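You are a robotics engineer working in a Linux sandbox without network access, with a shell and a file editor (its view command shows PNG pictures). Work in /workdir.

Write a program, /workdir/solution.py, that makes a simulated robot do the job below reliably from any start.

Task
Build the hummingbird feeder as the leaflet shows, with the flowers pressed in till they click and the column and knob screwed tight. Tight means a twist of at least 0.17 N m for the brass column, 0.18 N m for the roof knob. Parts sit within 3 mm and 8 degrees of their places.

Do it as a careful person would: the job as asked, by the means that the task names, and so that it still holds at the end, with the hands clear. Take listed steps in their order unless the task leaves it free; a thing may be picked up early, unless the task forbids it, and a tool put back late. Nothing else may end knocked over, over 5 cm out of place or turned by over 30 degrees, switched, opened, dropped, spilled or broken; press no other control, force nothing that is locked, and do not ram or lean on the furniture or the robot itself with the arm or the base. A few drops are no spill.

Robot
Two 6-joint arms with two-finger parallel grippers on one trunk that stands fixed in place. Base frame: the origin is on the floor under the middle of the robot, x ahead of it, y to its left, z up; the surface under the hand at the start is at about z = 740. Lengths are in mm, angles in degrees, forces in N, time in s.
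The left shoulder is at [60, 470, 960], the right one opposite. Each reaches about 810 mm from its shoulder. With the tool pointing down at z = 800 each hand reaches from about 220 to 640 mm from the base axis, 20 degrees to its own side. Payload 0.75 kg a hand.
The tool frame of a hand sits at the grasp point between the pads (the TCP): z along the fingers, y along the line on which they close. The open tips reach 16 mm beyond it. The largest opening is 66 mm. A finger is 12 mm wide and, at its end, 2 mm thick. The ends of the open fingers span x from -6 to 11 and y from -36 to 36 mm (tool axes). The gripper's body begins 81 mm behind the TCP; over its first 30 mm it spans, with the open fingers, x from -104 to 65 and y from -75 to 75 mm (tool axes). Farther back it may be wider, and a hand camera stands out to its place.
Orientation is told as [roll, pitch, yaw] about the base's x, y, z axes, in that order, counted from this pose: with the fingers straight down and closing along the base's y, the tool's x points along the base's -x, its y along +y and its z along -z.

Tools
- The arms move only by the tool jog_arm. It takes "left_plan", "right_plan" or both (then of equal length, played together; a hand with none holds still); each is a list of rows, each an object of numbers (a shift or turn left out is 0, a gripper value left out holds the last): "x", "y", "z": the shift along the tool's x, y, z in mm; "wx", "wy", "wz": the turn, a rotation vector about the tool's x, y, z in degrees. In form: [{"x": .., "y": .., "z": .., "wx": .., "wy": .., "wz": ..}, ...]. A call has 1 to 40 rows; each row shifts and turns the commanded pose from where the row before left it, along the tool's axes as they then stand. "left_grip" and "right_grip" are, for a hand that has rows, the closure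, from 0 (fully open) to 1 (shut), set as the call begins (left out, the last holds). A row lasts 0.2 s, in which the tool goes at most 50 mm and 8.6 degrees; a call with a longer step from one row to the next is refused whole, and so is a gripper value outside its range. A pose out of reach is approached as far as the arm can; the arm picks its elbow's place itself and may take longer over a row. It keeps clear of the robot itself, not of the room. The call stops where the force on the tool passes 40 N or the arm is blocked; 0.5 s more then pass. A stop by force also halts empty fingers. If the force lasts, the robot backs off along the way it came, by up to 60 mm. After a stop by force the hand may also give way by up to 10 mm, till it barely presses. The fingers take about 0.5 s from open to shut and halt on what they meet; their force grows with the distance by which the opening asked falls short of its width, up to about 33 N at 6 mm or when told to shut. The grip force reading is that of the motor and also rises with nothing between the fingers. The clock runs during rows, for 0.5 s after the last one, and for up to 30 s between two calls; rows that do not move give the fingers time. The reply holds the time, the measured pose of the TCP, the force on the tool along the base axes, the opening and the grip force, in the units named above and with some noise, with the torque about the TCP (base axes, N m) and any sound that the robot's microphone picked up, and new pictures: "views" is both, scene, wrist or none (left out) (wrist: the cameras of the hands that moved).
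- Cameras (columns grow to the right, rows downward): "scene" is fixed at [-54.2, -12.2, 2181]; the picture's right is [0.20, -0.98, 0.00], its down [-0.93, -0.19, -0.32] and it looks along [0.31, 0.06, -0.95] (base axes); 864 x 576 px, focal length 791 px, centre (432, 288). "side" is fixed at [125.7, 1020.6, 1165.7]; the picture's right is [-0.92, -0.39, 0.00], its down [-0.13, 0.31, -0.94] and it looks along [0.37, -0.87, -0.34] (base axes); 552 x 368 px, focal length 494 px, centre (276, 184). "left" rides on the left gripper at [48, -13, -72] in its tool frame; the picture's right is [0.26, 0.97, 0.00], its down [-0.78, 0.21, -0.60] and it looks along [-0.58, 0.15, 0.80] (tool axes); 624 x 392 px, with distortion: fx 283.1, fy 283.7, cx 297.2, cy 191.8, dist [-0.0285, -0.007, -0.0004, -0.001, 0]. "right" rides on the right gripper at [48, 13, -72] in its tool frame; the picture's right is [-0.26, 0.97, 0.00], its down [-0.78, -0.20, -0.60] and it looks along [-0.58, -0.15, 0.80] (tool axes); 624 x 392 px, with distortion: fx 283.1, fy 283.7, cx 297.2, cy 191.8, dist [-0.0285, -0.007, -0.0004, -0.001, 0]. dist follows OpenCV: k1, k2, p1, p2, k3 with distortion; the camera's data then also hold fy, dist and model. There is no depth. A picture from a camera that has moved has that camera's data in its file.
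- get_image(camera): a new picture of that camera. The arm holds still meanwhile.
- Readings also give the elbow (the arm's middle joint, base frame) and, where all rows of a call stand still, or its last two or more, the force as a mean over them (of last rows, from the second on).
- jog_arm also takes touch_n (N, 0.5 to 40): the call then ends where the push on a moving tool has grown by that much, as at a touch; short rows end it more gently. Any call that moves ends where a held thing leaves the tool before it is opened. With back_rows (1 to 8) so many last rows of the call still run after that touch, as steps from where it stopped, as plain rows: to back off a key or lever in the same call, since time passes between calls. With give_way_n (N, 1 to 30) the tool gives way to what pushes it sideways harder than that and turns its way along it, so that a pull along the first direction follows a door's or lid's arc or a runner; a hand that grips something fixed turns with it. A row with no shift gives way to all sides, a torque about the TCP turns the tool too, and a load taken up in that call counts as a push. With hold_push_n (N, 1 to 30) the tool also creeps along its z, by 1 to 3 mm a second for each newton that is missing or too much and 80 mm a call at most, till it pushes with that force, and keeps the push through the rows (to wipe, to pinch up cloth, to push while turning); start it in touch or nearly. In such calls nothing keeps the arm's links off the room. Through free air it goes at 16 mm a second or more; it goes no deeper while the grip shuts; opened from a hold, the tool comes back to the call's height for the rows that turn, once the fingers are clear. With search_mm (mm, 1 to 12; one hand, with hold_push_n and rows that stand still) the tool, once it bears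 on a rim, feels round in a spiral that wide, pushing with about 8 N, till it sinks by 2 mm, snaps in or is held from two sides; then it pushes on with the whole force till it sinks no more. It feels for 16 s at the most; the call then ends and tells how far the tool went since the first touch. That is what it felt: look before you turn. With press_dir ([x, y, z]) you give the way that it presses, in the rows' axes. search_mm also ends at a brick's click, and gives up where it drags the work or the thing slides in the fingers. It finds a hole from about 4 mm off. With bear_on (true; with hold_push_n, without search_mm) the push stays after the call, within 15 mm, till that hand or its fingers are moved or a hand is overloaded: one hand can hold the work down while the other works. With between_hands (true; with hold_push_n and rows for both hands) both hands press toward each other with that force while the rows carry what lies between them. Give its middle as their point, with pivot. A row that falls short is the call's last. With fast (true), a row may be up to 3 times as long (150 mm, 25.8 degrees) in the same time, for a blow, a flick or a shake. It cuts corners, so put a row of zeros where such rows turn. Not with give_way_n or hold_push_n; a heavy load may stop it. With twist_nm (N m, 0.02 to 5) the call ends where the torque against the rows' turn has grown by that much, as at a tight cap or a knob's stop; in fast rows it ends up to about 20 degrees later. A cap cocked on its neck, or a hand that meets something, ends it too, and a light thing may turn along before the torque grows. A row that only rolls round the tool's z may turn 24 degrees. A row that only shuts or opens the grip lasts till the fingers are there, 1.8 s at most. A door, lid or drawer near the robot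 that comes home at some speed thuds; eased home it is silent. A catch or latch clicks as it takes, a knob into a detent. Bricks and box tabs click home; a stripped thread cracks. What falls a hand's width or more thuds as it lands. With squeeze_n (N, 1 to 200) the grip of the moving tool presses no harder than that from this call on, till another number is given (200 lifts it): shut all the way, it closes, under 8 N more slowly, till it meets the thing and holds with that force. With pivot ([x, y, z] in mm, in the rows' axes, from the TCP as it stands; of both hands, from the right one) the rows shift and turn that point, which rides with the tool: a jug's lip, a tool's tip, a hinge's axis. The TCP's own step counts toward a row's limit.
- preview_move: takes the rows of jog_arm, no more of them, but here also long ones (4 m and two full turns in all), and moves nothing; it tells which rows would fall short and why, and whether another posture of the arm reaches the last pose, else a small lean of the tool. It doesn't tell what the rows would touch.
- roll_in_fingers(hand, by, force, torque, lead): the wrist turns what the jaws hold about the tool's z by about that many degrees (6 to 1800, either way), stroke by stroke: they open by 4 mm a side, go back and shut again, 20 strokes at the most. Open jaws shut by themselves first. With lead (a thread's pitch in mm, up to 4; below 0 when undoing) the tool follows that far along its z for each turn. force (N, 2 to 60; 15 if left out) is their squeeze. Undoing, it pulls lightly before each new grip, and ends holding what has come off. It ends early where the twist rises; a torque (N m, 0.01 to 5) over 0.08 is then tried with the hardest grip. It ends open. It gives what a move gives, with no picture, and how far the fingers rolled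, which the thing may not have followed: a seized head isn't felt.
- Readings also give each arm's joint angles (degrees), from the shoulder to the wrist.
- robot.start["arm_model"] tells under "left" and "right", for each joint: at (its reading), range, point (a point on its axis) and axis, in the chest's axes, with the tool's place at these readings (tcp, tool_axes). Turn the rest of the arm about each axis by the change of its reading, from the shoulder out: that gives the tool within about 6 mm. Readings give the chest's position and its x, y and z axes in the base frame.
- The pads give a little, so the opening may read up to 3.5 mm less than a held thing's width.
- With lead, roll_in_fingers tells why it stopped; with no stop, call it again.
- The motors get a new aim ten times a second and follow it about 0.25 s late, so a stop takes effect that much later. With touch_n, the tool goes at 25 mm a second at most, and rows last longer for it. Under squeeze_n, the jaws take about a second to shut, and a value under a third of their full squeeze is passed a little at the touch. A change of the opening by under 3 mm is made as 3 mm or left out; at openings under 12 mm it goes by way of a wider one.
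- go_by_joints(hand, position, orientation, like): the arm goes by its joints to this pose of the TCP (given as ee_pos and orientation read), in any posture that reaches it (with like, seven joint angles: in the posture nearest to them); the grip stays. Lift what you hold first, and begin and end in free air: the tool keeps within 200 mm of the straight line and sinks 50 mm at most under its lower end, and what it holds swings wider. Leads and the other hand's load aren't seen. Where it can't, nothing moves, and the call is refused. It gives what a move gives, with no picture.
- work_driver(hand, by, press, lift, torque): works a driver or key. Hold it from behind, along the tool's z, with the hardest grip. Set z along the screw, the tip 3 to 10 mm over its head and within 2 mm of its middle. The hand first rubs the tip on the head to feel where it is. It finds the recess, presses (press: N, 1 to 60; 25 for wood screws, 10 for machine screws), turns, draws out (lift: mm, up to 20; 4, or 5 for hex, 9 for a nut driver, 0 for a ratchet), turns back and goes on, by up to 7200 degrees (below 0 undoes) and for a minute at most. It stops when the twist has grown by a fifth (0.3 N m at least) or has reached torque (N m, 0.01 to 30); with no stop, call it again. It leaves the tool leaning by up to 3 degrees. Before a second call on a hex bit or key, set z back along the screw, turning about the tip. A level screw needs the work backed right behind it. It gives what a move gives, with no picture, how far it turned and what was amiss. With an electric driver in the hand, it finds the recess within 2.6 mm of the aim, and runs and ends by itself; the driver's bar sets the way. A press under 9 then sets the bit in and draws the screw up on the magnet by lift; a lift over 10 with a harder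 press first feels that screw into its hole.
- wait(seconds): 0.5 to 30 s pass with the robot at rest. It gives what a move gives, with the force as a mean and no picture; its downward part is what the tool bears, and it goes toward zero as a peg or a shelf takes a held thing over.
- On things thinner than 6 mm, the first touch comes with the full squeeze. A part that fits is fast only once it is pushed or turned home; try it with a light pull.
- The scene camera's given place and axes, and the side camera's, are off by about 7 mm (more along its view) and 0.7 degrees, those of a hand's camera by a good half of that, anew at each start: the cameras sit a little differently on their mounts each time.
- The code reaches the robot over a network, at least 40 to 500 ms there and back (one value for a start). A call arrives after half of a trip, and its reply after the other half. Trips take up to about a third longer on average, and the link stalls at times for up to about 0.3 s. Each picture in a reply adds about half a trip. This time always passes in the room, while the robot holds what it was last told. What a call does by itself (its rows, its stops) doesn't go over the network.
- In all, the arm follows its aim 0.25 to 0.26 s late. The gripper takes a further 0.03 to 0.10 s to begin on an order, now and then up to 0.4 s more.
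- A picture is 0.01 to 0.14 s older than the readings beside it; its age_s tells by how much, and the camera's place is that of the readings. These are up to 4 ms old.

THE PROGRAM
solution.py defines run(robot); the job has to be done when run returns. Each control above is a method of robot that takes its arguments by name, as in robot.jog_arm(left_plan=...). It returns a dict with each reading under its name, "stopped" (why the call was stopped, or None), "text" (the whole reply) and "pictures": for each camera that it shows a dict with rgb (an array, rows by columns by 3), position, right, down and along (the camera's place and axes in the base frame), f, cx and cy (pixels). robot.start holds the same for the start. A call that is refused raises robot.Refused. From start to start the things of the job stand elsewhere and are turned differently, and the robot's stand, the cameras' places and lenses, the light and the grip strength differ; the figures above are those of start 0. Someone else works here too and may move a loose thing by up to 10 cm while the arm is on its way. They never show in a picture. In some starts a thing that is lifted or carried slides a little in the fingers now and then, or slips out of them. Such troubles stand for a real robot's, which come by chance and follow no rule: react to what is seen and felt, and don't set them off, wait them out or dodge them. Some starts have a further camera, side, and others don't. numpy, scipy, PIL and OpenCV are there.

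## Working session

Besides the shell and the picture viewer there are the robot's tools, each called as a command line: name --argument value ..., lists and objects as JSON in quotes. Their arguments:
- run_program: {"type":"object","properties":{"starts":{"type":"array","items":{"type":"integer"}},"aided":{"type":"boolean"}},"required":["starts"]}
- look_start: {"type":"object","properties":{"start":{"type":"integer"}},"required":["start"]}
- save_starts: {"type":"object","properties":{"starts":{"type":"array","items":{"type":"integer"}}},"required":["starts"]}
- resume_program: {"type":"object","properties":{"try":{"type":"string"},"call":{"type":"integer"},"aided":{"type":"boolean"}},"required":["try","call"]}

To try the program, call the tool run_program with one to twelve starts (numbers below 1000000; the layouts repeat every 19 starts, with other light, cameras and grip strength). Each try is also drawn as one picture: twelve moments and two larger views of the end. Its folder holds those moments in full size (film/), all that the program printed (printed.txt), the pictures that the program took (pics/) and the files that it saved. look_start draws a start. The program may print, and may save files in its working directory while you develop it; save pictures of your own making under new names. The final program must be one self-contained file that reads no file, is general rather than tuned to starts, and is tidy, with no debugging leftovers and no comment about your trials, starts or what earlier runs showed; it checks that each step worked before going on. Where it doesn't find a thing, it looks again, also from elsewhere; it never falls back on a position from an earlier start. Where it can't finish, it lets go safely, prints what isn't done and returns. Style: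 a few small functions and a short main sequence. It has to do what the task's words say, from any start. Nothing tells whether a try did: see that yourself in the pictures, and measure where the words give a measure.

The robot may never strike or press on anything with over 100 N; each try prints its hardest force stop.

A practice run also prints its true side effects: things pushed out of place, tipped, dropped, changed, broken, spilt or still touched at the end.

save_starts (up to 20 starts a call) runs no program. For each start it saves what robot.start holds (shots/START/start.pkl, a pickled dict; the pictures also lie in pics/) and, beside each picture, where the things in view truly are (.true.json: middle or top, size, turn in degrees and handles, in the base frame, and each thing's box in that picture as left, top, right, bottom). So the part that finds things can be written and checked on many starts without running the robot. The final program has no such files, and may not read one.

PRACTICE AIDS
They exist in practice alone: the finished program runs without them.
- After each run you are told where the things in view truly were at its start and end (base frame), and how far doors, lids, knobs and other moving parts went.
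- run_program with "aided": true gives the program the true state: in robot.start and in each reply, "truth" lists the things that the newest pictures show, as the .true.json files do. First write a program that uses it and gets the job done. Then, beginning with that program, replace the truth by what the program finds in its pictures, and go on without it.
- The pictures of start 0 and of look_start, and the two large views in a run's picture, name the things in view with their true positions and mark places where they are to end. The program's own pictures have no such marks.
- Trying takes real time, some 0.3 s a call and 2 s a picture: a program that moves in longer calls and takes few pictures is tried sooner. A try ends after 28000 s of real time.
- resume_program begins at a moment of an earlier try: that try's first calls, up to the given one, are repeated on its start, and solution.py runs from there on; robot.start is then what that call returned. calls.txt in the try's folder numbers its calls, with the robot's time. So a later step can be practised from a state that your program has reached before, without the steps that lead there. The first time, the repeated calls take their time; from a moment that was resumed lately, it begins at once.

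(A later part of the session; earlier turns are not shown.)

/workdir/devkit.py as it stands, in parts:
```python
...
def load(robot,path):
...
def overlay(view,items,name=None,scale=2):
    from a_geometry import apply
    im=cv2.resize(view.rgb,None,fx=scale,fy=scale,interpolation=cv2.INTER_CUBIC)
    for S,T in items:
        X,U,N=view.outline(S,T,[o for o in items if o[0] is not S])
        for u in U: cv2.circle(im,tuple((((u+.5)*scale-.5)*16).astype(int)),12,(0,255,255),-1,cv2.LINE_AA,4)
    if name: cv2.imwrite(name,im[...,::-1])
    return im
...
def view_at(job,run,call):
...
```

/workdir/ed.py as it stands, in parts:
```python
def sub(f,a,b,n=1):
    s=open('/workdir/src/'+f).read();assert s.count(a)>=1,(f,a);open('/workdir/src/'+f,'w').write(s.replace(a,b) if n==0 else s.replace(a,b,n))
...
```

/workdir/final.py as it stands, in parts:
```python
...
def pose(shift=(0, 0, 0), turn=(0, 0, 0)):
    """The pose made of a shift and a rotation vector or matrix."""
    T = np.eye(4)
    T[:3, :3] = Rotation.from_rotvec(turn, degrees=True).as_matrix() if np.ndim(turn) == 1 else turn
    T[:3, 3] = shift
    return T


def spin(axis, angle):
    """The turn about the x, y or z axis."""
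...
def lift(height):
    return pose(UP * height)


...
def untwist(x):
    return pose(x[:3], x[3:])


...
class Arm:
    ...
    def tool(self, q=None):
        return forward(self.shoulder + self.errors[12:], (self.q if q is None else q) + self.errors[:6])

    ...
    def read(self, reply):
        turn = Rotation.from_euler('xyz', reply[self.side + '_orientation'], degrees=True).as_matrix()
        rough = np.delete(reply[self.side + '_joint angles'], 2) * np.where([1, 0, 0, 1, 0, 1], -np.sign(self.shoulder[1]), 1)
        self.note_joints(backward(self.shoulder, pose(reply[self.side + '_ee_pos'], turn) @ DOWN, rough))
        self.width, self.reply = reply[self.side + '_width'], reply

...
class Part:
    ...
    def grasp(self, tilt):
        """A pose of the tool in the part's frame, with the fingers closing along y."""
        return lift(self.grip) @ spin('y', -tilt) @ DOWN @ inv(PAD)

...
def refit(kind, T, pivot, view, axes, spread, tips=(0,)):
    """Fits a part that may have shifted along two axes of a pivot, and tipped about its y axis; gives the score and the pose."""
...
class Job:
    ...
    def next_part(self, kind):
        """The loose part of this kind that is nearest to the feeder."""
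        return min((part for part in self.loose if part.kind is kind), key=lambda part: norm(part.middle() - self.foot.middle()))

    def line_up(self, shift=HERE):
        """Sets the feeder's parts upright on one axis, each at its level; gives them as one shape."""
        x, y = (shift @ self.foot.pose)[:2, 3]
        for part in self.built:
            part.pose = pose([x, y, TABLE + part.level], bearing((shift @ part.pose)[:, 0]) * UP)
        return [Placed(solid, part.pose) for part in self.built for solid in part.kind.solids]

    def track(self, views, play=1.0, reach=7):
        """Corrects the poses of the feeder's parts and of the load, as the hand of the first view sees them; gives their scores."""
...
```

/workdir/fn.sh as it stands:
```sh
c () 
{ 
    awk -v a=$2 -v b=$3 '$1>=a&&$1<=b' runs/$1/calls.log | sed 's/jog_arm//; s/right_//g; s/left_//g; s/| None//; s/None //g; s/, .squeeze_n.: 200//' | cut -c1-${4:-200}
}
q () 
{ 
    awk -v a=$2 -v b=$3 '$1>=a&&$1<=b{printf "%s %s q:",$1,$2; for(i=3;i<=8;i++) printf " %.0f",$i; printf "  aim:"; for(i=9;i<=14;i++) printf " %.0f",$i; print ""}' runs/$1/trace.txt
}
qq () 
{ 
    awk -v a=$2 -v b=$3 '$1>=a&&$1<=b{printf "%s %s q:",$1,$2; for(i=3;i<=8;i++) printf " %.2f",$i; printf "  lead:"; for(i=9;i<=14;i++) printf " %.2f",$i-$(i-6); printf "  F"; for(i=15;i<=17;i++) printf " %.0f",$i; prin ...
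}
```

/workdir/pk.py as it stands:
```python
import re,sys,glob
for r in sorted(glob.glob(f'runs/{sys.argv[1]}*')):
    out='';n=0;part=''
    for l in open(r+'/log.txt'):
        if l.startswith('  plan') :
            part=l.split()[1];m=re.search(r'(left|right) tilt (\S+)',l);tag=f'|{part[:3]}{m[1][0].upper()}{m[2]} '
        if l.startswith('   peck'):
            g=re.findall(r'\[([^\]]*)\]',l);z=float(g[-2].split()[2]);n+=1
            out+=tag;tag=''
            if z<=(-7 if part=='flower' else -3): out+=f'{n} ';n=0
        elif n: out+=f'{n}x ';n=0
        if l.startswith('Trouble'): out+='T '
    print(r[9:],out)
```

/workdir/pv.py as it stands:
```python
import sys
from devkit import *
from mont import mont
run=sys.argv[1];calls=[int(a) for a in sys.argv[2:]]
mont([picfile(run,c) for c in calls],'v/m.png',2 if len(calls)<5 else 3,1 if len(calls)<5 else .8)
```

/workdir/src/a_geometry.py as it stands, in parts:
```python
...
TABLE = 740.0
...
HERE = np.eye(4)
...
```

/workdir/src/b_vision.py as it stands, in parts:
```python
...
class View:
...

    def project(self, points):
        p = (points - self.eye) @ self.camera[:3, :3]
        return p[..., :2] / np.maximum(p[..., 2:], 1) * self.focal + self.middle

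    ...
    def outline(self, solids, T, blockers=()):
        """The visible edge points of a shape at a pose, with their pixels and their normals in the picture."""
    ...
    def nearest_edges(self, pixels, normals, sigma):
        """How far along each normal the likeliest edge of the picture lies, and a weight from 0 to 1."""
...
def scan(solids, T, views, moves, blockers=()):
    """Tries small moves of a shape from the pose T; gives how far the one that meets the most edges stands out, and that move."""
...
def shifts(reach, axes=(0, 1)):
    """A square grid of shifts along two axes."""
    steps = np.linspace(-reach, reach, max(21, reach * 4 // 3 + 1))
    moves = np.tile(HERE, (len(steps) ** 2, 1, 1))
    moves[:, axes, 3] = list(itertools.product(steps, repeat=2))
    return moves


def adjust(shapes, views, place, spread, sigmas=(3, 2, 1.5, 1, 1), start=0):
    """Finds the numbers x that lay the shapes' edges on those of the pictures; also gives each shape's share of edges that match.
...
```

```bash
cd /workdir; cat > t36.py <<'E'
from devkit import *
from h_build import *
import glob
for f in sorted(glob.glob('runs/04[45]_start*/state_survey.pkl')):
    job=load(None,f)
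    print(f[5:17],*[a.errors[:12].round(1) for a in job.arms])
E
python t36.py; python pv.py 045_start21 690 692 695 1127 1129 1132; python pk.py 045; python pk.py 044
```

```text
044_start10/ [ 0.5  0.6 -0.3 -1.6 -1.  -0.4  0.4  1.3  5.4  0.3  0.3  0.1] [ 0.6  0.4 -0.5 -1.8 -0.8  3.   1.3 -2.  -2.4  0.2  0.1 -0.3]
044_start11/ [-0.3  0.3 -0.3  0.8  0.1 -1.9  4.5  0.9 -2.5  0.2  0.2 -0.1] [ 1.   0.2 -0.4 -3.8  1.2  2.4  2.7 -1.6 -3.4 -0.4 -0.1  0.1]
044_start12/ [-0.3  0.5 -0.1  0.8  1.5 -3.3  5.1  3.1 10.3 -0.1 -0.1 -0.5] [-0.   0.6 -0.5 -0.4  2.   4.1 -0.5 -3.1  3.4 -0.2  0.1  0.1]
044_start13/ [-0.  -0.1  0.   0.5  0.1  2.   2.5  2.   9.3 -0.7 -0.3  0.4] [-1.4  0.1  0.2  4.7 -0.3 -1.8 -1.8  2.4 -0.8 -0.2 -0.1 -0.1]
044_start15/ [-0.4  0.6 -0.2  2.   1.3 -4.   1.2 -0.2 -1.1 -0.2 -0.2  0.4] [ 0.6  0.8 -0.6 -1.6  1.5 -2.2  2.  -0.6  6.  -0.3  0.2  0. ]
044_start17/ [ 0.6 -0.1 -0.2 -0.8  1.   2.   0.2 -3.7  5.3  0.  -0.7 -0.3] [ 0.3 -0.3  0.1  0.5 -1.2  3.2  2.8 -0.3 -0.6 -0.2 -0.4 -0.3]
044_start18/ [ 0.2  0.2  0.1 -0.6  1.1 -2.1 -0.3 -0.5 -1.8 -0.   0.2 -0.3] [-0.6 -0.   0.2  1.4  0.5 -1.5 -1.9  3.1  3.6  0.3 -0.2 -0.5]
044_start19/ [ 1.6 -0.2 -0.4 -7.  -1.4 -1.5 -2.3 -0.5 -7.3 -0.1  0.2  0.2] [-0.8 -0.2 -0.2  0.   2.  -2.7  1.7  0.5  4.6  0.   0.3  0.3]
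044_start33/ [ 0.3  0.5 -0.1 -2.3 -0.5 -1.4  0.5  0.2 -1.1 -0.5  0.1  0.1] [-0.4  0.6  0.2 -0.2  1.3 -1.  -1.9  1.7 -2.1 -0.3  0.   0. ]
044_start6/s [ 0.4 -0.1 -0.  -1.1  3.2  3.3  0.7  1.7 -2.5  0.1 -0.2 -0.2] [ 0.2 -0.2 -0.1 -0.3  0.6  3.3  0.5  0.4 -9.2  0.1 -0.2  0.1]
044_start8/s [ 0.8 -0.2 -0.1  0.3  3.9  2.5  1.6  0.9 -0.8 -0.4 -0.2 -0.2] [ 1.1 -0.1 -0.2 -1.  -0.9  0.4 -1.   7.1  1.1  0.1  0.  -0. ]
044_start9/s [-0.8  0.8 -0.3  2.9 -1.1 -1.7  4.9 -2.5  7.2  0.1  0.2 -0.2] [ 0.5  0.6 -1.  -2.4  0.6 -0.3  2.   0.5  2.9 -0.5  0.5  0. ]
045_start20/ [ 0.   0.  -0.   0.5 -1.4  1.1 -1.4  2.6  8.5 -0.  -0.  -0. ] [ 0.2 -0.1  0.5 -0.5 -0.7  1.4  0.6  1.3 -2.1 -0.1  0.3  0. ]
045_start21/ [ 0.2  0.9 -0.2 -0.4  2.4  1.1  5.7 -2.1 -0.6 -0.2  0.3  0.3] [ 0.5  0.  -0.3 -1.4  1.5  0.8  2.8  1.4 -2.1 -0.3 -0.3  0.1]
045_start22/ [ 0.1 -0.1 -0.2 -2.4 -1.4  1.  -0.4 -3.4  3.7  0.1  0.2 -0. ] [-1.2 -0.1 -0.2  1.3  1.9 -4.3 -2.2 -1.4 -4.4 -0.2  0.   0.3]
045_start23/ [ -0.5  -0.1  -0.1   1.2   1.3   0.8   1.5   2.4 -10.4   0.2   0.3   0.1] [-0.2  0.1 -0.2  0.5  1.6 -1.7  2.   5.  -7.9  0.2  0.  -0.4]
045_start24/ [ 0.3  0.4 -0.8  0.2  0.5  0.4  1.7 -5.4  1.1 -0.2  0.5 -0. ] [ 0.5  0.4 -0.1 -1.3 -2.  -2.1 -1.7  3.7  3.9 -0.6 -0.2  0.2]
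045_start26/ [-1.5  0.5 -0.3  3.6  0.3  0.1  0.1 -0.1 -1.7 -0.2  0.3  0.2] [-1.3  0.8 -0.5  3.2  1.1 -0.8  4.6 -1.4  3.7  0.   0.2 -0.2]
045_start31/ [-0.3  0.7 -0.3  0.8  1.5 -3.5 -0.6 -2.   2.  -0.   0.4 -0.3] [ 0.   0.5 -0.4 -0.4  2.   3.9  2.7 -0.8  1.6 -0.3 -0.   0.3]
045_start32/ [-0.1  0.3 -0.2  0.4  0.2  2.3  0.8 -3.5  3.8 -0.  -0.4  0.2] [ -1.4  -0.2   0.4   4.6  -0.4  -1.3   0.6   4.  -10.    0.2   0.6   0. ]
045_start35/ [ 0.  -0.3  0.1 -0.7  0.6 -0.8  5.  -2.5  5.3 -0.1  0.2 -0.1] [ 0.3 -0.5  0.5 -1.2  1.8 -1.6 -1.5  0.8  4.3  0.3 -0.2  0.4]
045_start36/ [ 0.4  0.  -0.1 -0.8  0.8  1.9  4.4  1.3 -6.4 -0.2 -0.2 -0. ] [ 0.   0.  -0.3  0.5 -1.1  3.3  2.6 -0.1 -7.1 -0.4  0.3 -0.2]
start20 T |antL45 1 1 T |spaR35 1 1 |perL0 1 1 |basL5 1 2 T |covR25 1 1 |floR35 1 |floL-5 1 |floL0 2 |floR-35 1 |colR55 1 |rooR35 1 |knoR30 1 
start21 |antL45 1 1 |spaL35 1 1 |perL0 1 1 T |basL0 1 1 |covR35 1 10x 1 3 |floL20 1 |floL30 2 |floL0 4 |floR25 10x 10x 10x T T |floR55 5 |colR50 1 T T T |colL50 1 |rooR45 4 6x 10x 6x 
start22 |antL45 1 2 |spaL35 1 1 |perL0 1 1 |basL0 1 1 |covR25 1 1 |floR45 1 |floR35 1 |floR-65 1 |floR-30 1 |colR-65 1 |rooR35 1 |knoR50 1 
start23 |antL45 1 1 |spaR35 1 1 |perL0 1 1 |basL0 1 1 |covR35 1 1 |floL0 2 |floR-40 1 |floR-30 1 |floR-40 1 |colR-70 1 |rooR35 1 |knoR35 1 
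start24 |antL40 1 8 T T T |spaR35 1 1 |perL15 3 10x 1 10x 1 1 |basL20 1 10x 1 10x 1 10x T |basL20 1 10x 1 10x 1 10x T |basL20 3 10x 10x 1 10x T |basL20 1 9x 
start26 |antL45 1 1 |spaR35 1 1 |perL0 1 1 |basL0 1 1 |covR30 1 1 |floL20 2 |floL0 2 |floR-35 1 |floR20 1 |colR-70 1 |rooR35 1 |knoR35 4 
start31 |antL40 1 1 |spaL35 1 1 |perL0 1 1 |basL5 2 5 |covR40 1 1 T |floL-15 2 |floR45 1 |floR45 1 |floR-35 1 |colL50 1 |rooR45 1 |knoR40 1 
start32 |antL40 1 1 |spaR35 1 1 |perL0 1 1 |basL0 1 1 |covR35 1 1 |floR35 2 |floL0 5 |floL30 2 |floR-30 1 T T |colR-70 1 |rooR40 1 |knoR-40 2 
start35 |antL45 1 1 |spaR35 1 1 |perL0 1 1 |basL0 2 1 |covR30 1 1 |floR30 1 |floL30 2 |floR-40 2 |floR15 2 |colR60 1 |rooR35 1 |knoR-40 1 
start36 |antL45 1 1 |spaL35 1 1 |perL35 1 1 |basL30 1 2 T |covR5 1 1 |floR15 4 |floR0 3 |floR-5 1 |floR-5 2 T T |colR-55 1 |rooR15 1 |knoR10 1 
start10 |antL45 10x 9 10x 1 2 |spaL35 1 1 |perL0 1 1 T |basL0 1 1 |covR35 1 1 |floR35 1 |floR40 1 |floR-40 1 |floR20 1 |colR70 10 |rooR40 7 |knoL40 7 
start11 |antR35 1 1 |spaR-45 1 1 |perL30 2 10x 1 1 T |basL30 1 1 |covR0 1 1 |floR15 1 |floR0 1 |floR-5 5 |floR-5 3 |colR70 1 |rooR10 1 |knoR-15 1 
start12 |antL40 1 1 |spaL35 1 1 |perL0 1 1 |basL0 1 1 |covR40 1 1 T |floR-55 5 |floR45 1 T |floR60 10x 10x 10x T |floR60 1 |floR15 1 T T T T T T 
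start13 |antL40 1 1 T |spaR35 1 1 |perL0 1 1 |basL0 5 10x 2 10x 1 10x T |basL0 10x 2 10x 1 10x T |basL0 8 10x 1 10x 6 10x T |basL0 3 10x 3 10x 1 1 |covR40 1 1 |floL5 10x 10x 10x T |floL0 1 |floL0 1 |floL35 10x 10x 10x T |floL25 1 |floR-35 1 T T T T |colR55 1 |rooR45 1 |knoR-45 2 6 
start15 |antR40 1 1 |spaL35 1 1 |perL25 1 1 |basL30 1 1 |covR0 1 1 |floR-15 1 T |floR10 1 |floR-5 1 |floR-5 1 |colR-60 1 |rooR10 1 |knoR-15 2 
start17 T T T T T T 
start18 |antL35 1 1 |spaL-45 1 1 |perL0 1 1 |basL-5 1 1 |covR30 1 1 |floR30 1 T |floL-65 1 |floR-45 1 |floR-30 7 |colR55 2 |rooR35 1 |knoL-5 7 
start19 |antL45 1 1 |spaL35 1 4 |perL0 1 1 |basL5 1 2 |covR30 1 7 T |floL25 1 |floL0 1 |floR15 2 |floL10 1 |colR-55 1 |rooR35 1 |knoR35 1 
start33 T |antL45 1 1 |spaR35 1 1 |perL0 1 1 |basL-5 1 1 |covR40 1 4 |floL-5 3 |floL15 1 |floL10 1 |floL10 3 |colR60 1 |rooR45 1 |knoR45 1 
start6 |antL45 1 1 |spaL35 1 1 |perL0 1 1 |basL0 1 10x 5 10x 8 10x T |basL0 1 8 |covR15 1 2 |floR25 4 |floR20 1 |floL0 3 |floR-20 4 |colR70 1 |rooR20 1 |knoR20 2 
start8 |antL40 1 1 |spaL35 1 1 |perL0 1 3 |basL0 1 10x 1 8 |covR25 1 1 |floR35 1 |floL0 1 |floR10 2 T |floR70 1 |colR-55 1 T T |rooR30 2 |knoR40 1 
start9 |antL40 1 2 |spaR35 1 1 |perL30 1 1 |basL30 1 8 |covR0 1 1 |floR10 2 |floR0 1 |floR-10 1 |floR-5 1 |colR60 1 T |rooR10 1 |knoR10 1 
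```

View /workdir/v/m.png

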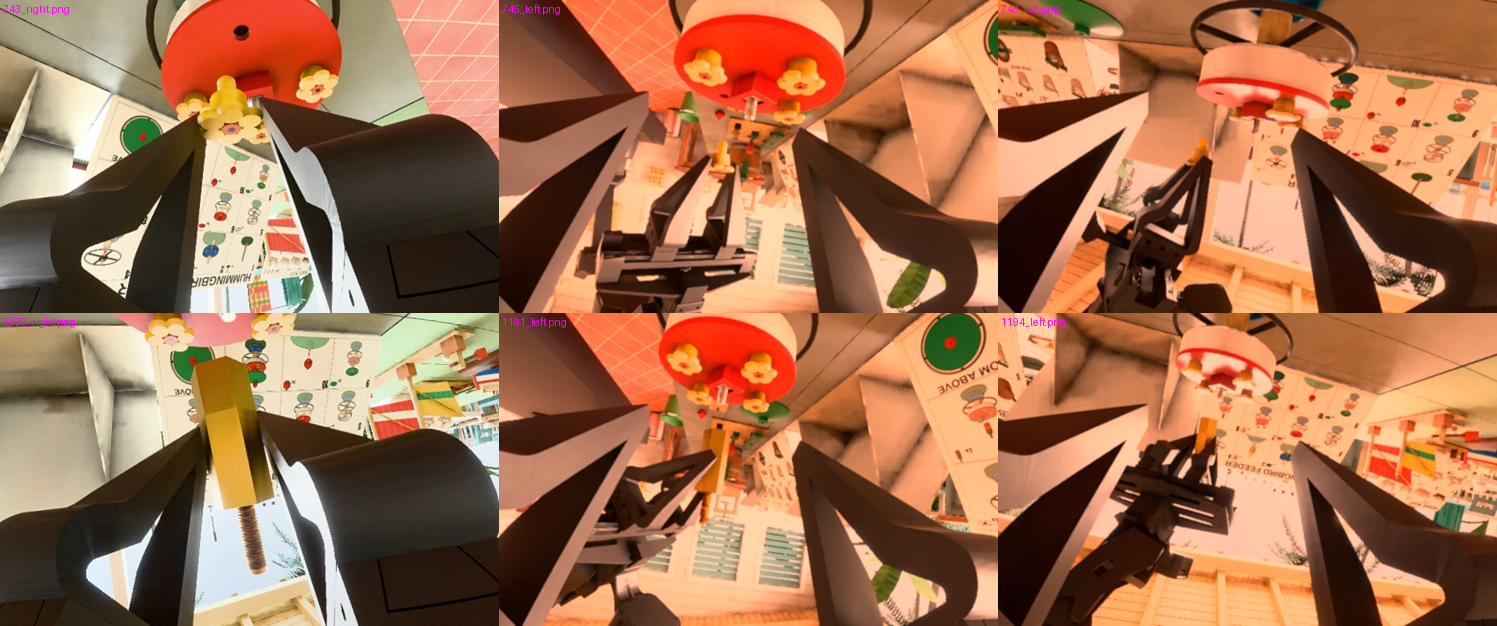

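```bash
cd /workdir; cat > t37.py <<'E'
from devkit import *
from h_build import *
run='045_start21'
job=load(None,f'runs/{run}/state_11.pkl')
V=[view_at(job,run,c) for c in (1127,1129,1132)]
arm=V[0].arm;arm.q=V[0].q;arm.width=23.9
part=job.next_part(COLUMN);arm.load=part
best=None
for F in COLUMN.faces:
  for t in (50,):
    hold=inv(spin('z',F)@part.grasp(t))
    s,T=refit(COLUMN,V[0].tool@hold,V[0].tool@PAD,V[0],(0,2),[2,.6,2,.5,3,.5],tips=range(-32,33,8))
    if best is None or s>best[0]: best=s,T
arm.hold=inv(V[0].tool)@best[1];print(best[0])
job.track(V);job.track(V)
H=V[0].tool@arm.hold
print(H[:3,3]-job.foot.pose[:3,3],job.foot.pose[:3,3],[p.pose[2,3]-job.foot.pose[2,3] for p in job.built])
for v in V: print(v.other_hand[1][:3,3],v.tool[:3,3])
ims=[overlay(v,[(p.kind.solids,p.pose) for p in job.built]+[(part.kind.solids,H if v.arm is arm else v.other_hand[1]@arm.hold)],scale=2.5)[:700,400:1100] for v in V]
cv2.imwrite('v/m.png',np.hstack(ims)[...,::-1])
E
python t37.py; . ./fn.sh; c 045_start21 1125 1146 170; qq 045_start21 1125 1146
```

```text
0.7155418049636503
  track [ 1.32  1.49 -0.41 -0.01  0.08 -0.04] other [-1.78 -1.97 -0.07] [-1.03 -1.58  1.39] hold [-0.05 -0.02  0.04 -0.07  0.37  0.03] top [ 0.2 -0.   0.4  0. ] [0.33 0.   0.   0.68 0.28 0.7  0.54]
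  track [ 1.41  2.06 -0.51  0.    0.09 -0.  ] other [-1.78 -1.97 -0.04] [-1.03 -1.56  1.45] hold [-0.    0.    0.01 -0.03  0.03 -0.02] top [ 0.2 -0.   0.5  0. ] [0.32 0.   0.   0.69 0.28 0.7  0.54]
[ -3.48  -7.78 191.61] [418.18  96.56 739.47] [np.float64(0.0), np.float64(18.0255085396783), np.float64(52.025468459418676), np.float64(85.83237908966692), np.float64(106.17129603417754), np.float64(134.48223273606573)]
[ 335.1   420.7  1015.68] [410.96  88.66 967.06]
[411.05  89.1  967.15] [420.54 207.84 980.09]
[411.05  89.1  967.15] [206.57 100.73 985.69]
1125 2103.7  {'plan': 2} | [352.5, -217.2, 795.6] [2.1, 39.1, 17.3] [6.4, 2.9, -5.3] [0.08, -0.17, 0.01] 23.9 33.2  
1126 2110.2  {'plan': 28} | [415.7, 90.2, 967.5] [-1.3, -48.3, 27.2] [2.5, 2.9, -1.4] [-0.11, 0.08, -0.08] 23.9 32.5  
1127 2110.2 get_image {'camera': 'right'}  | taken
1128 2115.1  {'plan': 16} | [422.3, 208.7, 978.3] [2.2, -44.7, -91.4] [1.0, 1.0, 0.4] [0.02, 0.12, -0.16] 66.1 0.1  
1129 2115.1 get_image {'camera': 'left'}  | taken
1130 2125.5  {'plan': 40} | [210.7, 281.6, 985.4] [2.7, -50.7, -5.6] [0.3, -3.8, 0.4] [-0.12, 0.12, -0.1] 66.1 0.1  
1131 2128.9  {'plan': 13} | [200.2, 94.9, 982.9] [-5.9, -54.3, 1.8] [0.3, 5.5, 0.2] [0.05, -0.03, 0.09] 66.1 0.1  
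1132 2128.9 get_image {'camera': 'left'}  | taken
1133 2131.0  {'plan': 1} | [416.5, 95.5, 966.1] [0.3, -48.7, 26.6] [-4.2, -9.1, -3.6] [-0.12, -0.02, -0.07] 23.9 32.8  
1134 2131.9  {'plan': 1} | [418.4, 99.0, 971.6] [1.9, -49.3, 25.7] [0.3, 2.1, -3.5] [-0.08, 0.04, -0.05] 23.9 33.3  
1135 2132.9  {'plan': 1} | [419.8, 98.4, 972.2] [2.2, -49.4, 25.3] [2.6, 6.8, -2.3] [-0.07, 0.03, -0.06] 23.9 33.4  
1136 2133.9  {'plan': 1} | [420.0, 97.5, 973.8] [1.9, -49.7, 25.7] [5.1, 12.0, -2.2] [-0.12, 0.09, -0.12] 23.9 32.9  
1137 2134.9  {'plan': 1} | [419.2, 97.2, 973.9] [1.9, -49.7, 25.9] [4.9, 11.1, -2.4] [-0.13, 0.03, -0.06] 23.9 32.7  
1138 2136.9  {'plan': 6} | [418.3, 96.0, 947.4] [2.0, -49.0, 25.8] [-3.1, -5.6, -1.2] [0.11, -0.07, 0.09] 23.9 32.5  
1139 2137.8  {'plan': 1} | [418.7, 95.6, 946.7] [2.0, -49.0, 25.5] [-2.5, -5.4, -1.8] [-0.01, 0.07, -0.03] 23.9 33.4  
1140 2138.8  {'plan': 1} | [419.1, 96.4, 948.6] [1.9, -49.3, 25.7] [-0.8, -3.5, -4.6] [0.11, 0.02, 0.01] 23.9 33.1  
1141 2140.2  {'plan': 3} | [420.2, 95.9, 946.2] [2.2, -50.0, 25.1] [1.2, 1.6, -0.4] [-0.11, 0.1, -0.11] 23.9 32.5  
1142 2141.6  {'plan': 3} | [419.5, 96.1, 942.7] [2.0, -49.5, 25.5] [-2.7, -7.8, 1.6] [0.1, -0.06, 0.09] 23.9 33.0  
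1143 2143.0  {'plan': 3} | [419.8, 96.5, 942.7] [1.8, -49.4, 25.6] [-1.8, -7.4, 2.2] [0.15, -0.1, 0.09] 23.9 32.6  
1144 2144.3  {'plan': 3} | [419.9, 97.1, 942.4] [1.5, -49.9, 25.9] [-1.8, -3.0, 10.0] [-0.04, 0.0, 0.02] 23.9 32.5  
1145 2145.6  {'plan': 2} | [420.5, 96.7, 942.6] [2.4, -49.6, 25.0] [-3.9, -4.8, 11.2] [-0.24, 0.1, -0.06] 24.3 33.0  
1146 2147.7  {'plan': 1, 'grip': 0.4651515151515152} | [421.5, 96.6, 943.1] [2.7, -49.7, 24.8] [-1.0, -2.0, 0.0] [0.06, 0.01, 0.08] 35.0 0.1  heard: thud
1125 0 q: 34.32 46.25 79.17 12.69 91.88 13.89  lead: 0.06 -2.07 0.97 0.63 0.48 -0.40  F 6 3 -5
1126 0 q: 65.99 42.29 55.65 -39.91 49.15 57.14  lead: -0.01 -1.55 -0.43 1.17 -0.23 -0.37  F 2 3 -1
1128 1 q: -18.63 9.04 105.95 -50.69 58.54 97.15  lead: -0.39 -0.22 -0.47 -0.01 -0.42 -0.51  F 1 1 0
1130 1 q: -91.23 -26.57 145.07 54.60 71.80 -110.12  lead: -2.05 35.11 -34.65 4.13 -0.05 -7.53  F 0 -4 0
1131 1 q: -93.46 7.95 112.05 59.02 71.66 -118.46  lead: 0.18 0.59 -1.63 -0.29 0.09 0.81  F 0 6 0
1133 0 q: 65.87 42.89 55.02 -39.44 47.92 57.14  lead: -0.29 -0.53 -0.47 1.44 -0.64 -0.64  F -4 -9 -4
1134 0 q: 65.67 42.99 54.09 -38.86 47.33 56.82  lead: -0.35 -3.08 0.30 1.14 -0.76 -0.28  F 0 2 -4
1135 0 q: 65.53 42.94 54.12 -38.90 47.20 57.00  lead: -0.31 -3.50 0.87 0.97 -0.90 -0.23  F 3 7 -2
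1136 0 q: 65.52 42.58 54.64 -39.30 46.91 57.06  lead: -0.14 -3.56 0.94 1.24 -0.79 -0.37  F 5 12 -2
1137 0 q: 65.53 42.32 55.08 -39.31 46.65 57.04  lead: -0.05 -3.43 0.66 1.50 -0.33 -0.32  F 5 11 -2
1138 0 q: 65.46 43.30 58.05 -40.93 43.92 60.02  lead: -0.06 -0.62 0.34 0.84 -0.38 -0.00  F -3 -6 -1
1139 0 q: 65.47 43.41 57.99 -41.14 44.09 60.40  lead: 0.05 -1.00 0.15 0.67 -0.40 0.04  F -2 -5 -2
1140 0 q: 65.49 43.42 57.76 -41.33 44.09 60.31  lead: 0.07 -2.85 0.19 0.64 -0.50 0.13  F -1 -4 -5
1141 0 q: 65.52 43.42 58.60 -42.95 43.28 62.25  lead: -0.07 -0.50 0.43 1.54 -0.60 -0.66  F 1 2 -0
1142 0 q: 65.49 43.67 58.56 -42.36 43.25 61.65  lead: -0.04 -0.40 0.66 1.08 -0.51 -0.06  F -3 -8 2
1143 0 q: 65.50 43.89 58.10 -42.14 43.59 61.33  lead: -0.05 -0.27 1.31 1.01 -0.78 0.26  F -2 -7 2
1144 0 q: 65.61 43.94 58.30 -43.08 43.30 62.00  lead: -0.16 0.02 1.29 2.08 -0.43 -0.40  F -2 -3 10
1145 0 q: 65.43 43.87 58.26 -42.39 43.21 61.91  lead: -0.30 0.45 1.55 1.89 -1.21 0.14  F -4 -5 11
1146 0 q: 65.30 43.81 58.32 -42.36 42.94 61.94  lead: -0.17 0.50 1.49 1.86 -0.94 0.12  F -1 -2 0
```

View /workdir/v/m.png

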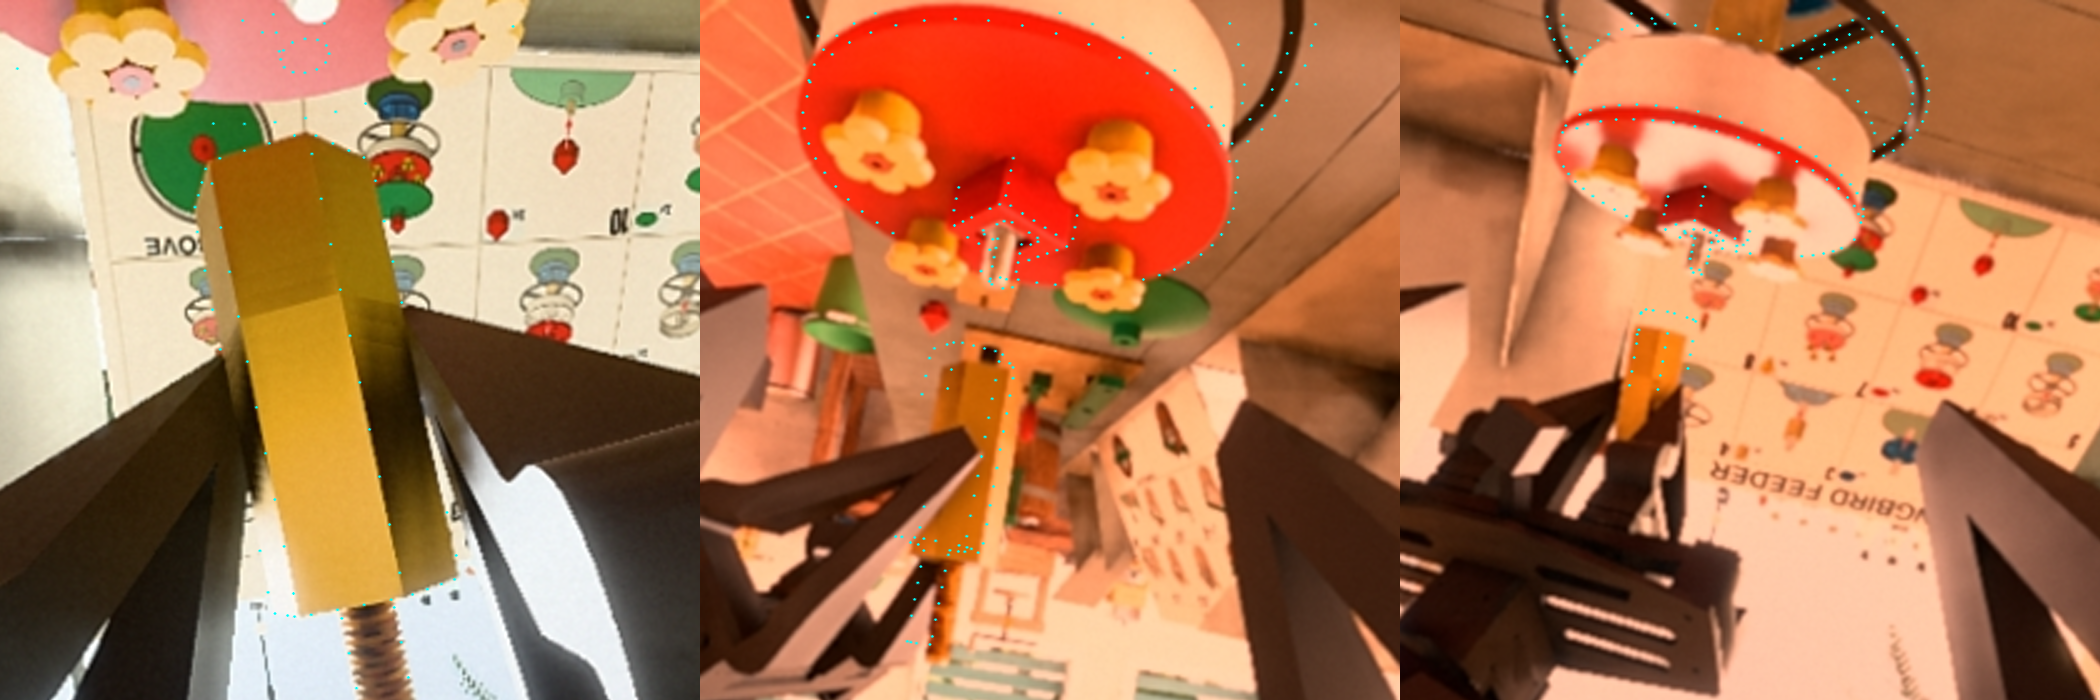

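```bash
cd /workdir; cat > t38.py <<'E'
import re,glob,numpy as np
rows=[]
for f in sorted(glob.glob('runs/04[45]_start*/log.txt')):
    L=open(f).read().split('\n')
    for i,l in enumerate(L):
        if l.startswith('  track'):
            s=np.array(re.findall(r'\[([^\]]*)\]',l)[-1].split(),float)
            if 'hold [' in l: s=s[:-1]
            rows.append((s.max(),f[5:16],i+1,s,L[i+1][:40]))
rows.sort(key=lambda r:r[0])
print(len(rows),np.percentile([r[0] for r in rows],[1,5,25,50]))
for r in rows[:48]: print(*r)
print()
for r in rows[48:]:
    if 'feeder is not' in r[-1]: print(*r)
E
python t38.py
```

```text
1096 [0.4295 0.58   0.69   0.73  ]
0.21 044_start17 20 [0.21] Trouble: the feeder is not where it was
0.23 044_start12 134 [0.21 0.16 0.   0.17 0.22 0.23] Trouble: the feeder is not where it was
0.29 044_start17 27 [0.29] Trouble: the feeder is not where it was
0.34 044_start17 42 [0.34] Trouble: the feeder is not where it was
0.38 045_start21 82 [0.37 0.31 0.   0.38] Trouble: the feeder is not where it was
0.4 044_start17 38 [0.4] Trouble: the feeder is not where it was
0.4 044_start8/ 223 [0.   0.   0.   0.03 0.   0.38 0.4 ] Trouble: the feeder is not where it was
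0.41 044_start13 332 [0.3  0.33 0.   0.4  0.34 0.41]    peck [-0.  -0.2 -1.3] [-0.  -0.1 -1.5
0.42 044_start13 320 [0.31 0.37 0.   0.42 0.29 0.4 ]    peck [ 0.4 -0.  -0.1] [-0.1  0.3 -1.8
0.42 044_start17 31 [0.42]   site [ 465.07 -156.01] -> [ 357.34 -11
0.42 044_start17 46 [0.42]   as expected? 0.13 [ 551.79 -235.63  74
0.43 045_start21 154 [0.37 0.   0.   0.37 0.12 0.43]    peck [ 2.2 -2.4  3.2] [ 1.9 -2.1  1. 
0.45 044_start17 24 [0.45]   site [ 461.21 -154.05] -> [ 357.34 -11
0.46 044_start13 307 [0.26 0.19 0.   0.46 0.3  0.39]    peck [-0.1 -0.4 -1.2] [-0.2 -0.4 -1.4
0.49 044_start13 31 [0.49]    peck [ 0.7 -0.9 -0. ] [ 0.2 -0.5 -2.1
0.49 044_start19 184 [0.   0.   0.   0.1  0.   0.49 0.43]    stroke 179.0 [ 1.5   2.16 28.25] 21.4
0.5 044_start11 257 [0.   0.   0.   0.   0.   0.   0.   0.49 0.5 ]    stroke 180.0 [-0.8   1.35 13.34] 27.0
0.5 044_start8/ 219 [0.   0.   0.   0.   0.   0.41 0.5 ]    stroke 179.0 [ 3.28  1.9  26.21] 21.6
0.5 045_start22 5 [0.5]   gripped 11.8 [ 0.42 -0.28 -2.86]
0.51 044_start11 251 [0.   0.   0.   0.   0.   0.   0.   0.51 0.5 ]    stroke 179.0 [-0.23  0.52 13.19] 27.0
0.51 044_start13 90 [0.47 0.   0.   0.51]    peck [ 0.  1. -1.] [ 0.  1. -1.] [ 0.
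0.51 044_start13 268 [0.45 0.34 0.   0.51]    peck [ 1.3 -1.1  1.3] [ 1.1 -1.1 -1.5
0.52 044_start13 132 [0.49 0.   0.   0.52]    peck [-0.7  0.  -2. ] [-0.5 -0.1 -2.1
0.52 044_start8/ 234 [0.   0.   0.   0.   0.   0.4  0.52]    tighten [-0.05  0.21  0.25  0.36  0.2
0.53 044_start13 161 [0.42 0.37 0.   0.53]    peck [ 1.3 -1.   0.4] [ 2.  -1.7 -1.3
0.53 044_start13 221 [0.47 0.   0.   0.53]    peck [ 0.9 -0.7 -0.4] [ 0.4 -0.2 -1.9
0.53 044_start13 355 [0.45 0.43 0.   0.53 0.26 0.38]    peck [ 0.4  0.1 -3.2] [-0.8  0.3 -5.9
0.53 044_start13 530 [0.   0.   0.   0.   0.   0.43 0.48 0.53]   top 0.53 0.39 0.5
0.54 044_start13 62 [0.48 0.53 0.54]    peck [-1.7  1.3 -4.8] [1.8, -1.5, 2.4
0.54 044_start13 184 [0.54 0.12 0.   0.53]    peck [-1.   1.  -2.6] [-0.9  0.9 -2.7
0.54 044_start19 178 [0.   0.   0.   0.25 0.   0.54 0.44]    stroke 179.0 [-0.15 -0.55 29.34] 21.4
0.54 044_start8/ 231 [0.   0.   0.   0.17 0.   0.54 0.41]   jog: left stopped in row 5 (left hand)
0.54 045_start20 213 [0.   0.   0.   0.   0.   0.54 0.49]    stroke 179.0 [ 0.15  0.97 26.98] 21.4
0.54 045_start35 259 [0.   0.   0.   0.   0.   0.   0.   0.54 0.46]    stroke 179.0 [ 0.02  0.37 13.94] 27.3
0.55 044_start10 10 [0.55]   gripped 11.9 [ 0.26 -0.75 -1.45]
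0.55 044_start13 251 [0.44 0.   0.   0.55]    peck [0.3 0.  1.3] [ 0.4 -0.  -0.8] [
0.55 044_start13 371 [0.39 0.   0.   0.55 0.15 0.4 ]    peck [ 0.6  1.1 -1.3] [-0.1  1.4 -5. 
0.55 044_start19 186 [0.   0.   0.   0.21 0.   0.55 0.39]    stroke 179.0 [ 0.1  -0.58 26.51] 21.4
0.55 044_start6/ 238 [0.   0.   0.   0.   0.   0.52 0.55]    stroke 180.0 [ 0.25  0.46 28.11] 21.6
0.56 044_start10 255 [0.   0.   0.   0.   0.   0.23 0.   0.56 0.48]   top 0.48 0.29 0.2
0.56 044_start11 197 [0.   0.   0.   0.25 0.   0.56 0.56]    stroke 180.0 [ 0.67  0.17 25.48] 23.9
0.56 044_start6/ 242 [0.   0.   0.   0.   0.   0.56 0.5 ]    stroke 179.0 [ 0.99  0.24 27.27] 21.6
0.56 045_start21 131 [0.39 0.   0.   0.56 0.27 0.47]   top 0.47 0.25 -0.1
0.56 045_start21 359 [0.   0.   0.   0.33 0.13 0.52 0.56]   top 0.56 0.38 -0.3
0.57 044_start11 11 [0.57]   gripped 11.8 [ 0.37  0.44 -0.19]
0.57 044_start13 25 [0.57] == checkpoint 1 call 103 t 223
0.57 044_start13 73 [0.46 0.   0.   0.57]    peck [ 0.2 -0.2  1.3] [0.0, -1.7, 14.
0.57 044_start13 283 [0.57 0.43 0.   0.55]    peck [-0.2  0.5 -2.2] [-0.7  1.2 -5.7

0.58 045_start24 60 [0.58 0.  ] Trouble: the feeder is not where it was
0.6 045_start24 48 [0.6 0. ] Trouble: the feeder is not where it was
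0.6 045_start24 72 [0.6 0. ] Trouble: the feeder is not where it was
0.75 045_start20 49 [0.75 0.  ] Trouble: the feeder is not where it was
```

```bash
cd /workdir; cp -r src old/src_045; cat ed.py; python - <<'E'
from ed import *
sub('src/b_vision.py','''    def project(self, points):''','''    def centred_on(self, solids, T):
        """This view with its camera shifted sideways so that a shape is seen at the pose T."""
        view, axes = copy.copy(self), pose(turn=self.camera[:3, :3])
        view.camera = inv(scan(solids, T, [self], axes @ shifts(6) @ inv(axes))[1]) @ self.camera
        view.eye = view.camera[:3, 3]
        return view

    def project(self, points):''')
sub('src/b_vision.py','''    """A square grid of shifts along two axes."""
    steps = np.linspace(-reach, reach, max(21, reach * 4 // 3 + 1))
    moves = np.tile(HERE, (len(steps) ** 2, 1, 1))
    moves[:, axes, 3] = list(itertools.product(steps, repeat=2))''','''    """A grid of shifts along some axes."""
    steps = np.linspace(-reach, reach, max(21, reach * 4 // 3 + 1))
    moves = np.tile(HERE, (len(steps) ** len(axes), 1, 1))
    moves[:, axes, 3] = list(itertools.product(steps, repeat=len(axes)))''')
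E
cat > t39.py <<'E'
# observer-view fits: old start vs load-centred start
from devkit import *
from h_build import *
import io,contextlib
def track(self,views,mode):
    arm = views[0].arm
    load = [(arm.load.kind.solids, views[0].tool @ arm.hold)]
    tools = [view.tool if view.arm is arm else view.other_hand[1] for view in views]
    z=0
    if mode:
        views=views[:1]+[v.centred_on(load[0][0],t@arm.hold) for v,t in zip(views[1:],tools[1:])]
        self.line_up(scan(self.line_up(), HERE, views, shifts(7), load)[1])
        m=scan(self.line_up(), HERE, views, shifts(7,(0,1,2)), load)[1];self.line_up(m);z=m[2,3]
    else:
        self.line_up(scan(self.line_up(), HERE, views, shifts(7), load)[1])
    axis = lift(self.built[-1].level) @ pose(self.foot.pose[:3, 3])
    def place(x):
        (slip, *moves), own = x[:-4 * len(self.built)].reshape(-1, 6), x[-4 * len(self.built):].reshape(-1, 4)
        whole, *others = (axis @ untwist(move) @ inv(axis) for move in moves)
        poses = [whole @ part.pose @ pose(play[:3], spin('z', play[3])[:3, :3]) for part, play in zip(self.built, own)]
        holds = [PAD @ untwist(slip) @ inv(PAD) @ arm.hold for _ in load]
        return [[other @ T for T in poses + [tool @ hold for hold in holds]] for other, tool in zip([HERE] + others, tools)]
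    spread = [1, .4, 1, .5, 1.5, .5] + [3, 3, 2 if mode else 1.2, .2, .2, 2] + [2, 2, 1.5, .25, .25, .25] * len(views[1:]) + [.25, .25, .3, 2.5] * len(self.built)
    spread[-2] = 1
    x, scores = adjust([part.kind.solids for part in self.built] + [solids for solids, T in load], views, place, spread,start=z*np.eye(len(spread))[8])
    P=place(x)
    per=[]
    shapes=[part.kind.solids for part in self.built] + [load[0][0]]
    for v,ps in zip(views,P):
        pts,px,nm=v.outline(shapes[-1],ps[-1],list(zip(shapes[:-1],ps[:-1])))
        per.append(v.nearest_edges(px,nm,1)[1].sum()/(len(px)+5) if len(px) else 0)
    return P[0][-1][:3,3]-P[0][len(self.built)-1][:3,3],scores,np.array(per),x
if __name__=='__main__':
  for f in sys.argv[1:]:
    R=[]
    for mode in (0,1):
        job=load(None,f);V=getattr(job,'shots',None)
        if not V or len(V)!=3 or V[1].arm is V[0].arm or V[0].arm.hold is None: break
        arm=V[0].arm;n=int(f.split('_')[-1][:-4])
        if len(job.flowers) and job.busy.kind is FLOWER: part=job.busy
        elif job.busy is job.built[-1] and (job.busy.kind not in (COLUMN,KNOB) or job.busy.level in (160,233)) and job.busy is not job.foot: part=job.built.pop()
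        else: break
        arm.load=part;arm.q=V[0].q
        if abs((V[0].tool@arm.hold)[2,3]-TABLE-190)>90: break
        R.append(track(job,V,mode))
    if len(R)==2: print(f[5:],part.kind.name,arm.side[0],'diff',(R[1][0]-R[0][0]).round(1),'load',R[0][2].round(2),R[1][2].round(2),'sum',R[0][1].sum().round(2),R[1][1].sum().round(2),'z',R[1][3][8].round(1),flush=True)
E
time python t39.py runs/045_start21/state_[0-9]*.pkl
```

```text
def sub(f,a,b,n=1):
    s=open('/workdir/src/'+f).read();assert s.count(a)>=1,(f,a);open('/workdir/src/'+f,'w').write(s.replace(a,b) if n==0 else s.replace(a,b,n))
def cut(f,a,b,new=''):
    s=open('/workdir/src/'+f).read();i=s.index(a);j=s.index(b,i) if b else len(s);open('/workdir/src/'+f,'w').write(s[:i]+new+s[j:])Traceback (most recent call last):
  File "<stdin>", line 2, in <module>
  File "/workdir/ed.py", line 2, in sub
    s=open('/workdir/src/'+f).read();assert s.count(a)>=1,(f,a);open('/workdir/src/'+f,'w').write(s.replace(a,b) if n==0 else s.replace(a,b,n))
      ~~~~^^^^^^^^^^^^^^^^^^^
FileNotFoundError: [Errno 2] No such file or directory: '/workdir/src/src/b_vision.py'
Traceback (most recent call last):
  File "/workdir/t39.py", line 45, in <module>
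    R.append(track(job,V,mode))
             ~~~~~^^^^^^^^^^^^
  File "/workdir/t39.py", line 11, in track
    views=views[:1]+[v.centred_on(load[0][0],t@arm.hold) for v,t in zip(views[1:],tools[1:])]
                     ^^^^^^^^^^^^
AttributeError: 'View' object has no attribute 'centred_on'

real	0m0.923s
user	0m1.016s
sys	0m0.063s
```

```bash
cd /workdir; python - <<'E'
from ed import *
sub('b_vision.py','''    def project(self, points):''','''    def centred_on(self, solids, T):
        """This view with its camera shifted sideways so that a shape is seen at the pose T."""
        view, axes = copy.copy(self), pose(turn=self.camera[:3, :3])
        view.camera = inv(scan(solids, T, [self], axes @ shifts(6) @ inv(axes))[1]) @ self.camera
        view.eye = view.camera[:3, 3]
        return view

    def project(self, points):''')
sub('b_vision.py','''    """A square grid of shifts along two axes."""
    steps = np.linspace(-reach, reach, max(21, reach * 4 // 3 + 1))
    moves = np.tile(HERE, (len(steps) ** 2, 1, 1))
    moves[:, axes, 3] = list(itertools.product(steps, repeat=2))''','''    """A grid of shifts along some axes."""
    steps = np.linspace(-reach, reach, max(21, reach * 4 // 3 + 1))
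    moves = np.tile(HERE, (len(steps) ** len(axes), 1, 1))
    moves[:, axes, 3] = list(itertools.product(steps, repeat=len(axes)))''')
E
time python t39.py runs/045_start21/state_[0-9]*.pkl
```

```text
045_start21/state_10.pkl flower l diff [ 1.  -0.  -1.3] load [0.72 0.22 0.41] [0.72 0.69 0.6 ] sum 3.07 3.86 z 0.8
045_start21/state_11.pkl flower r diff [ 3.1 -4.1  3.7] load [0.59 0.24 0.23] [0.57 0.59 0.5 ] sum 3.28 3.62 z -3.1
045_start21/state_12.pkl column l diff [-1.  -1.5 -1.9] load [0.49 0.33 0.29] [0.54 0.62 0.67] sum 2.29 2.92 z 0.1
045_start21/state_2.pkl ant moat l diff [0.4 0.4 0.2] load [0.82 0.36 0.33] [0.82 0.72 0.76] sum 1.16 1.5 z 0.4
045_start21/state_3.pkl spacer l diff [ 0.1  0.1 -0.6] load [0.73 0.52 0.41] [0.73 0.68 0.54] sum 1.9 2.0 z 0.3
045_start21/state_4.pkl perch ring l diff [-2.1  0.2 -0.9] load [0.71 0.5  0.53] [0.7  0.64 0.7 ] sum 2.54 2.74 z -0.3
045_start21/state_5.pkl perch ring l diff [-0.5  3.2 -4.7] load [0.7  0.51 0.55] [0.7  0.64 0.71] sum 1.13 1.26 z 5.9
045_start21/state_6.pkl basin l diff [-0.1 -2.7 -1.6] load [0.72 0.36 0.4 ] [0.7  0.45 0.5 ] sum 1.73 1.83 z -0.8
045_start21/state_7.pkl cover r diff [ 1.9 -2.6  3. ] load [0.72 0.2  0.47] [0.73 0.62 0.59] sum 2.31 2.53 z -3.1
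045_start21/state_8.pkl flower l diff [-0.1 -1.  -1.4] load [0.72 0.46 0.46] [0.72 0.59 0.71] sum 2.39 3.05 z -0.5
045_start21/state_9.pkl flower l diff [-0.  -0.1 -0.5] load [0.67 0.37 0.37] [0.65 0.67 0.67] sum 1.75 2.82 z -0.2
real	0m11.575s
user	0m10.722s
sys	0m1.398s
```

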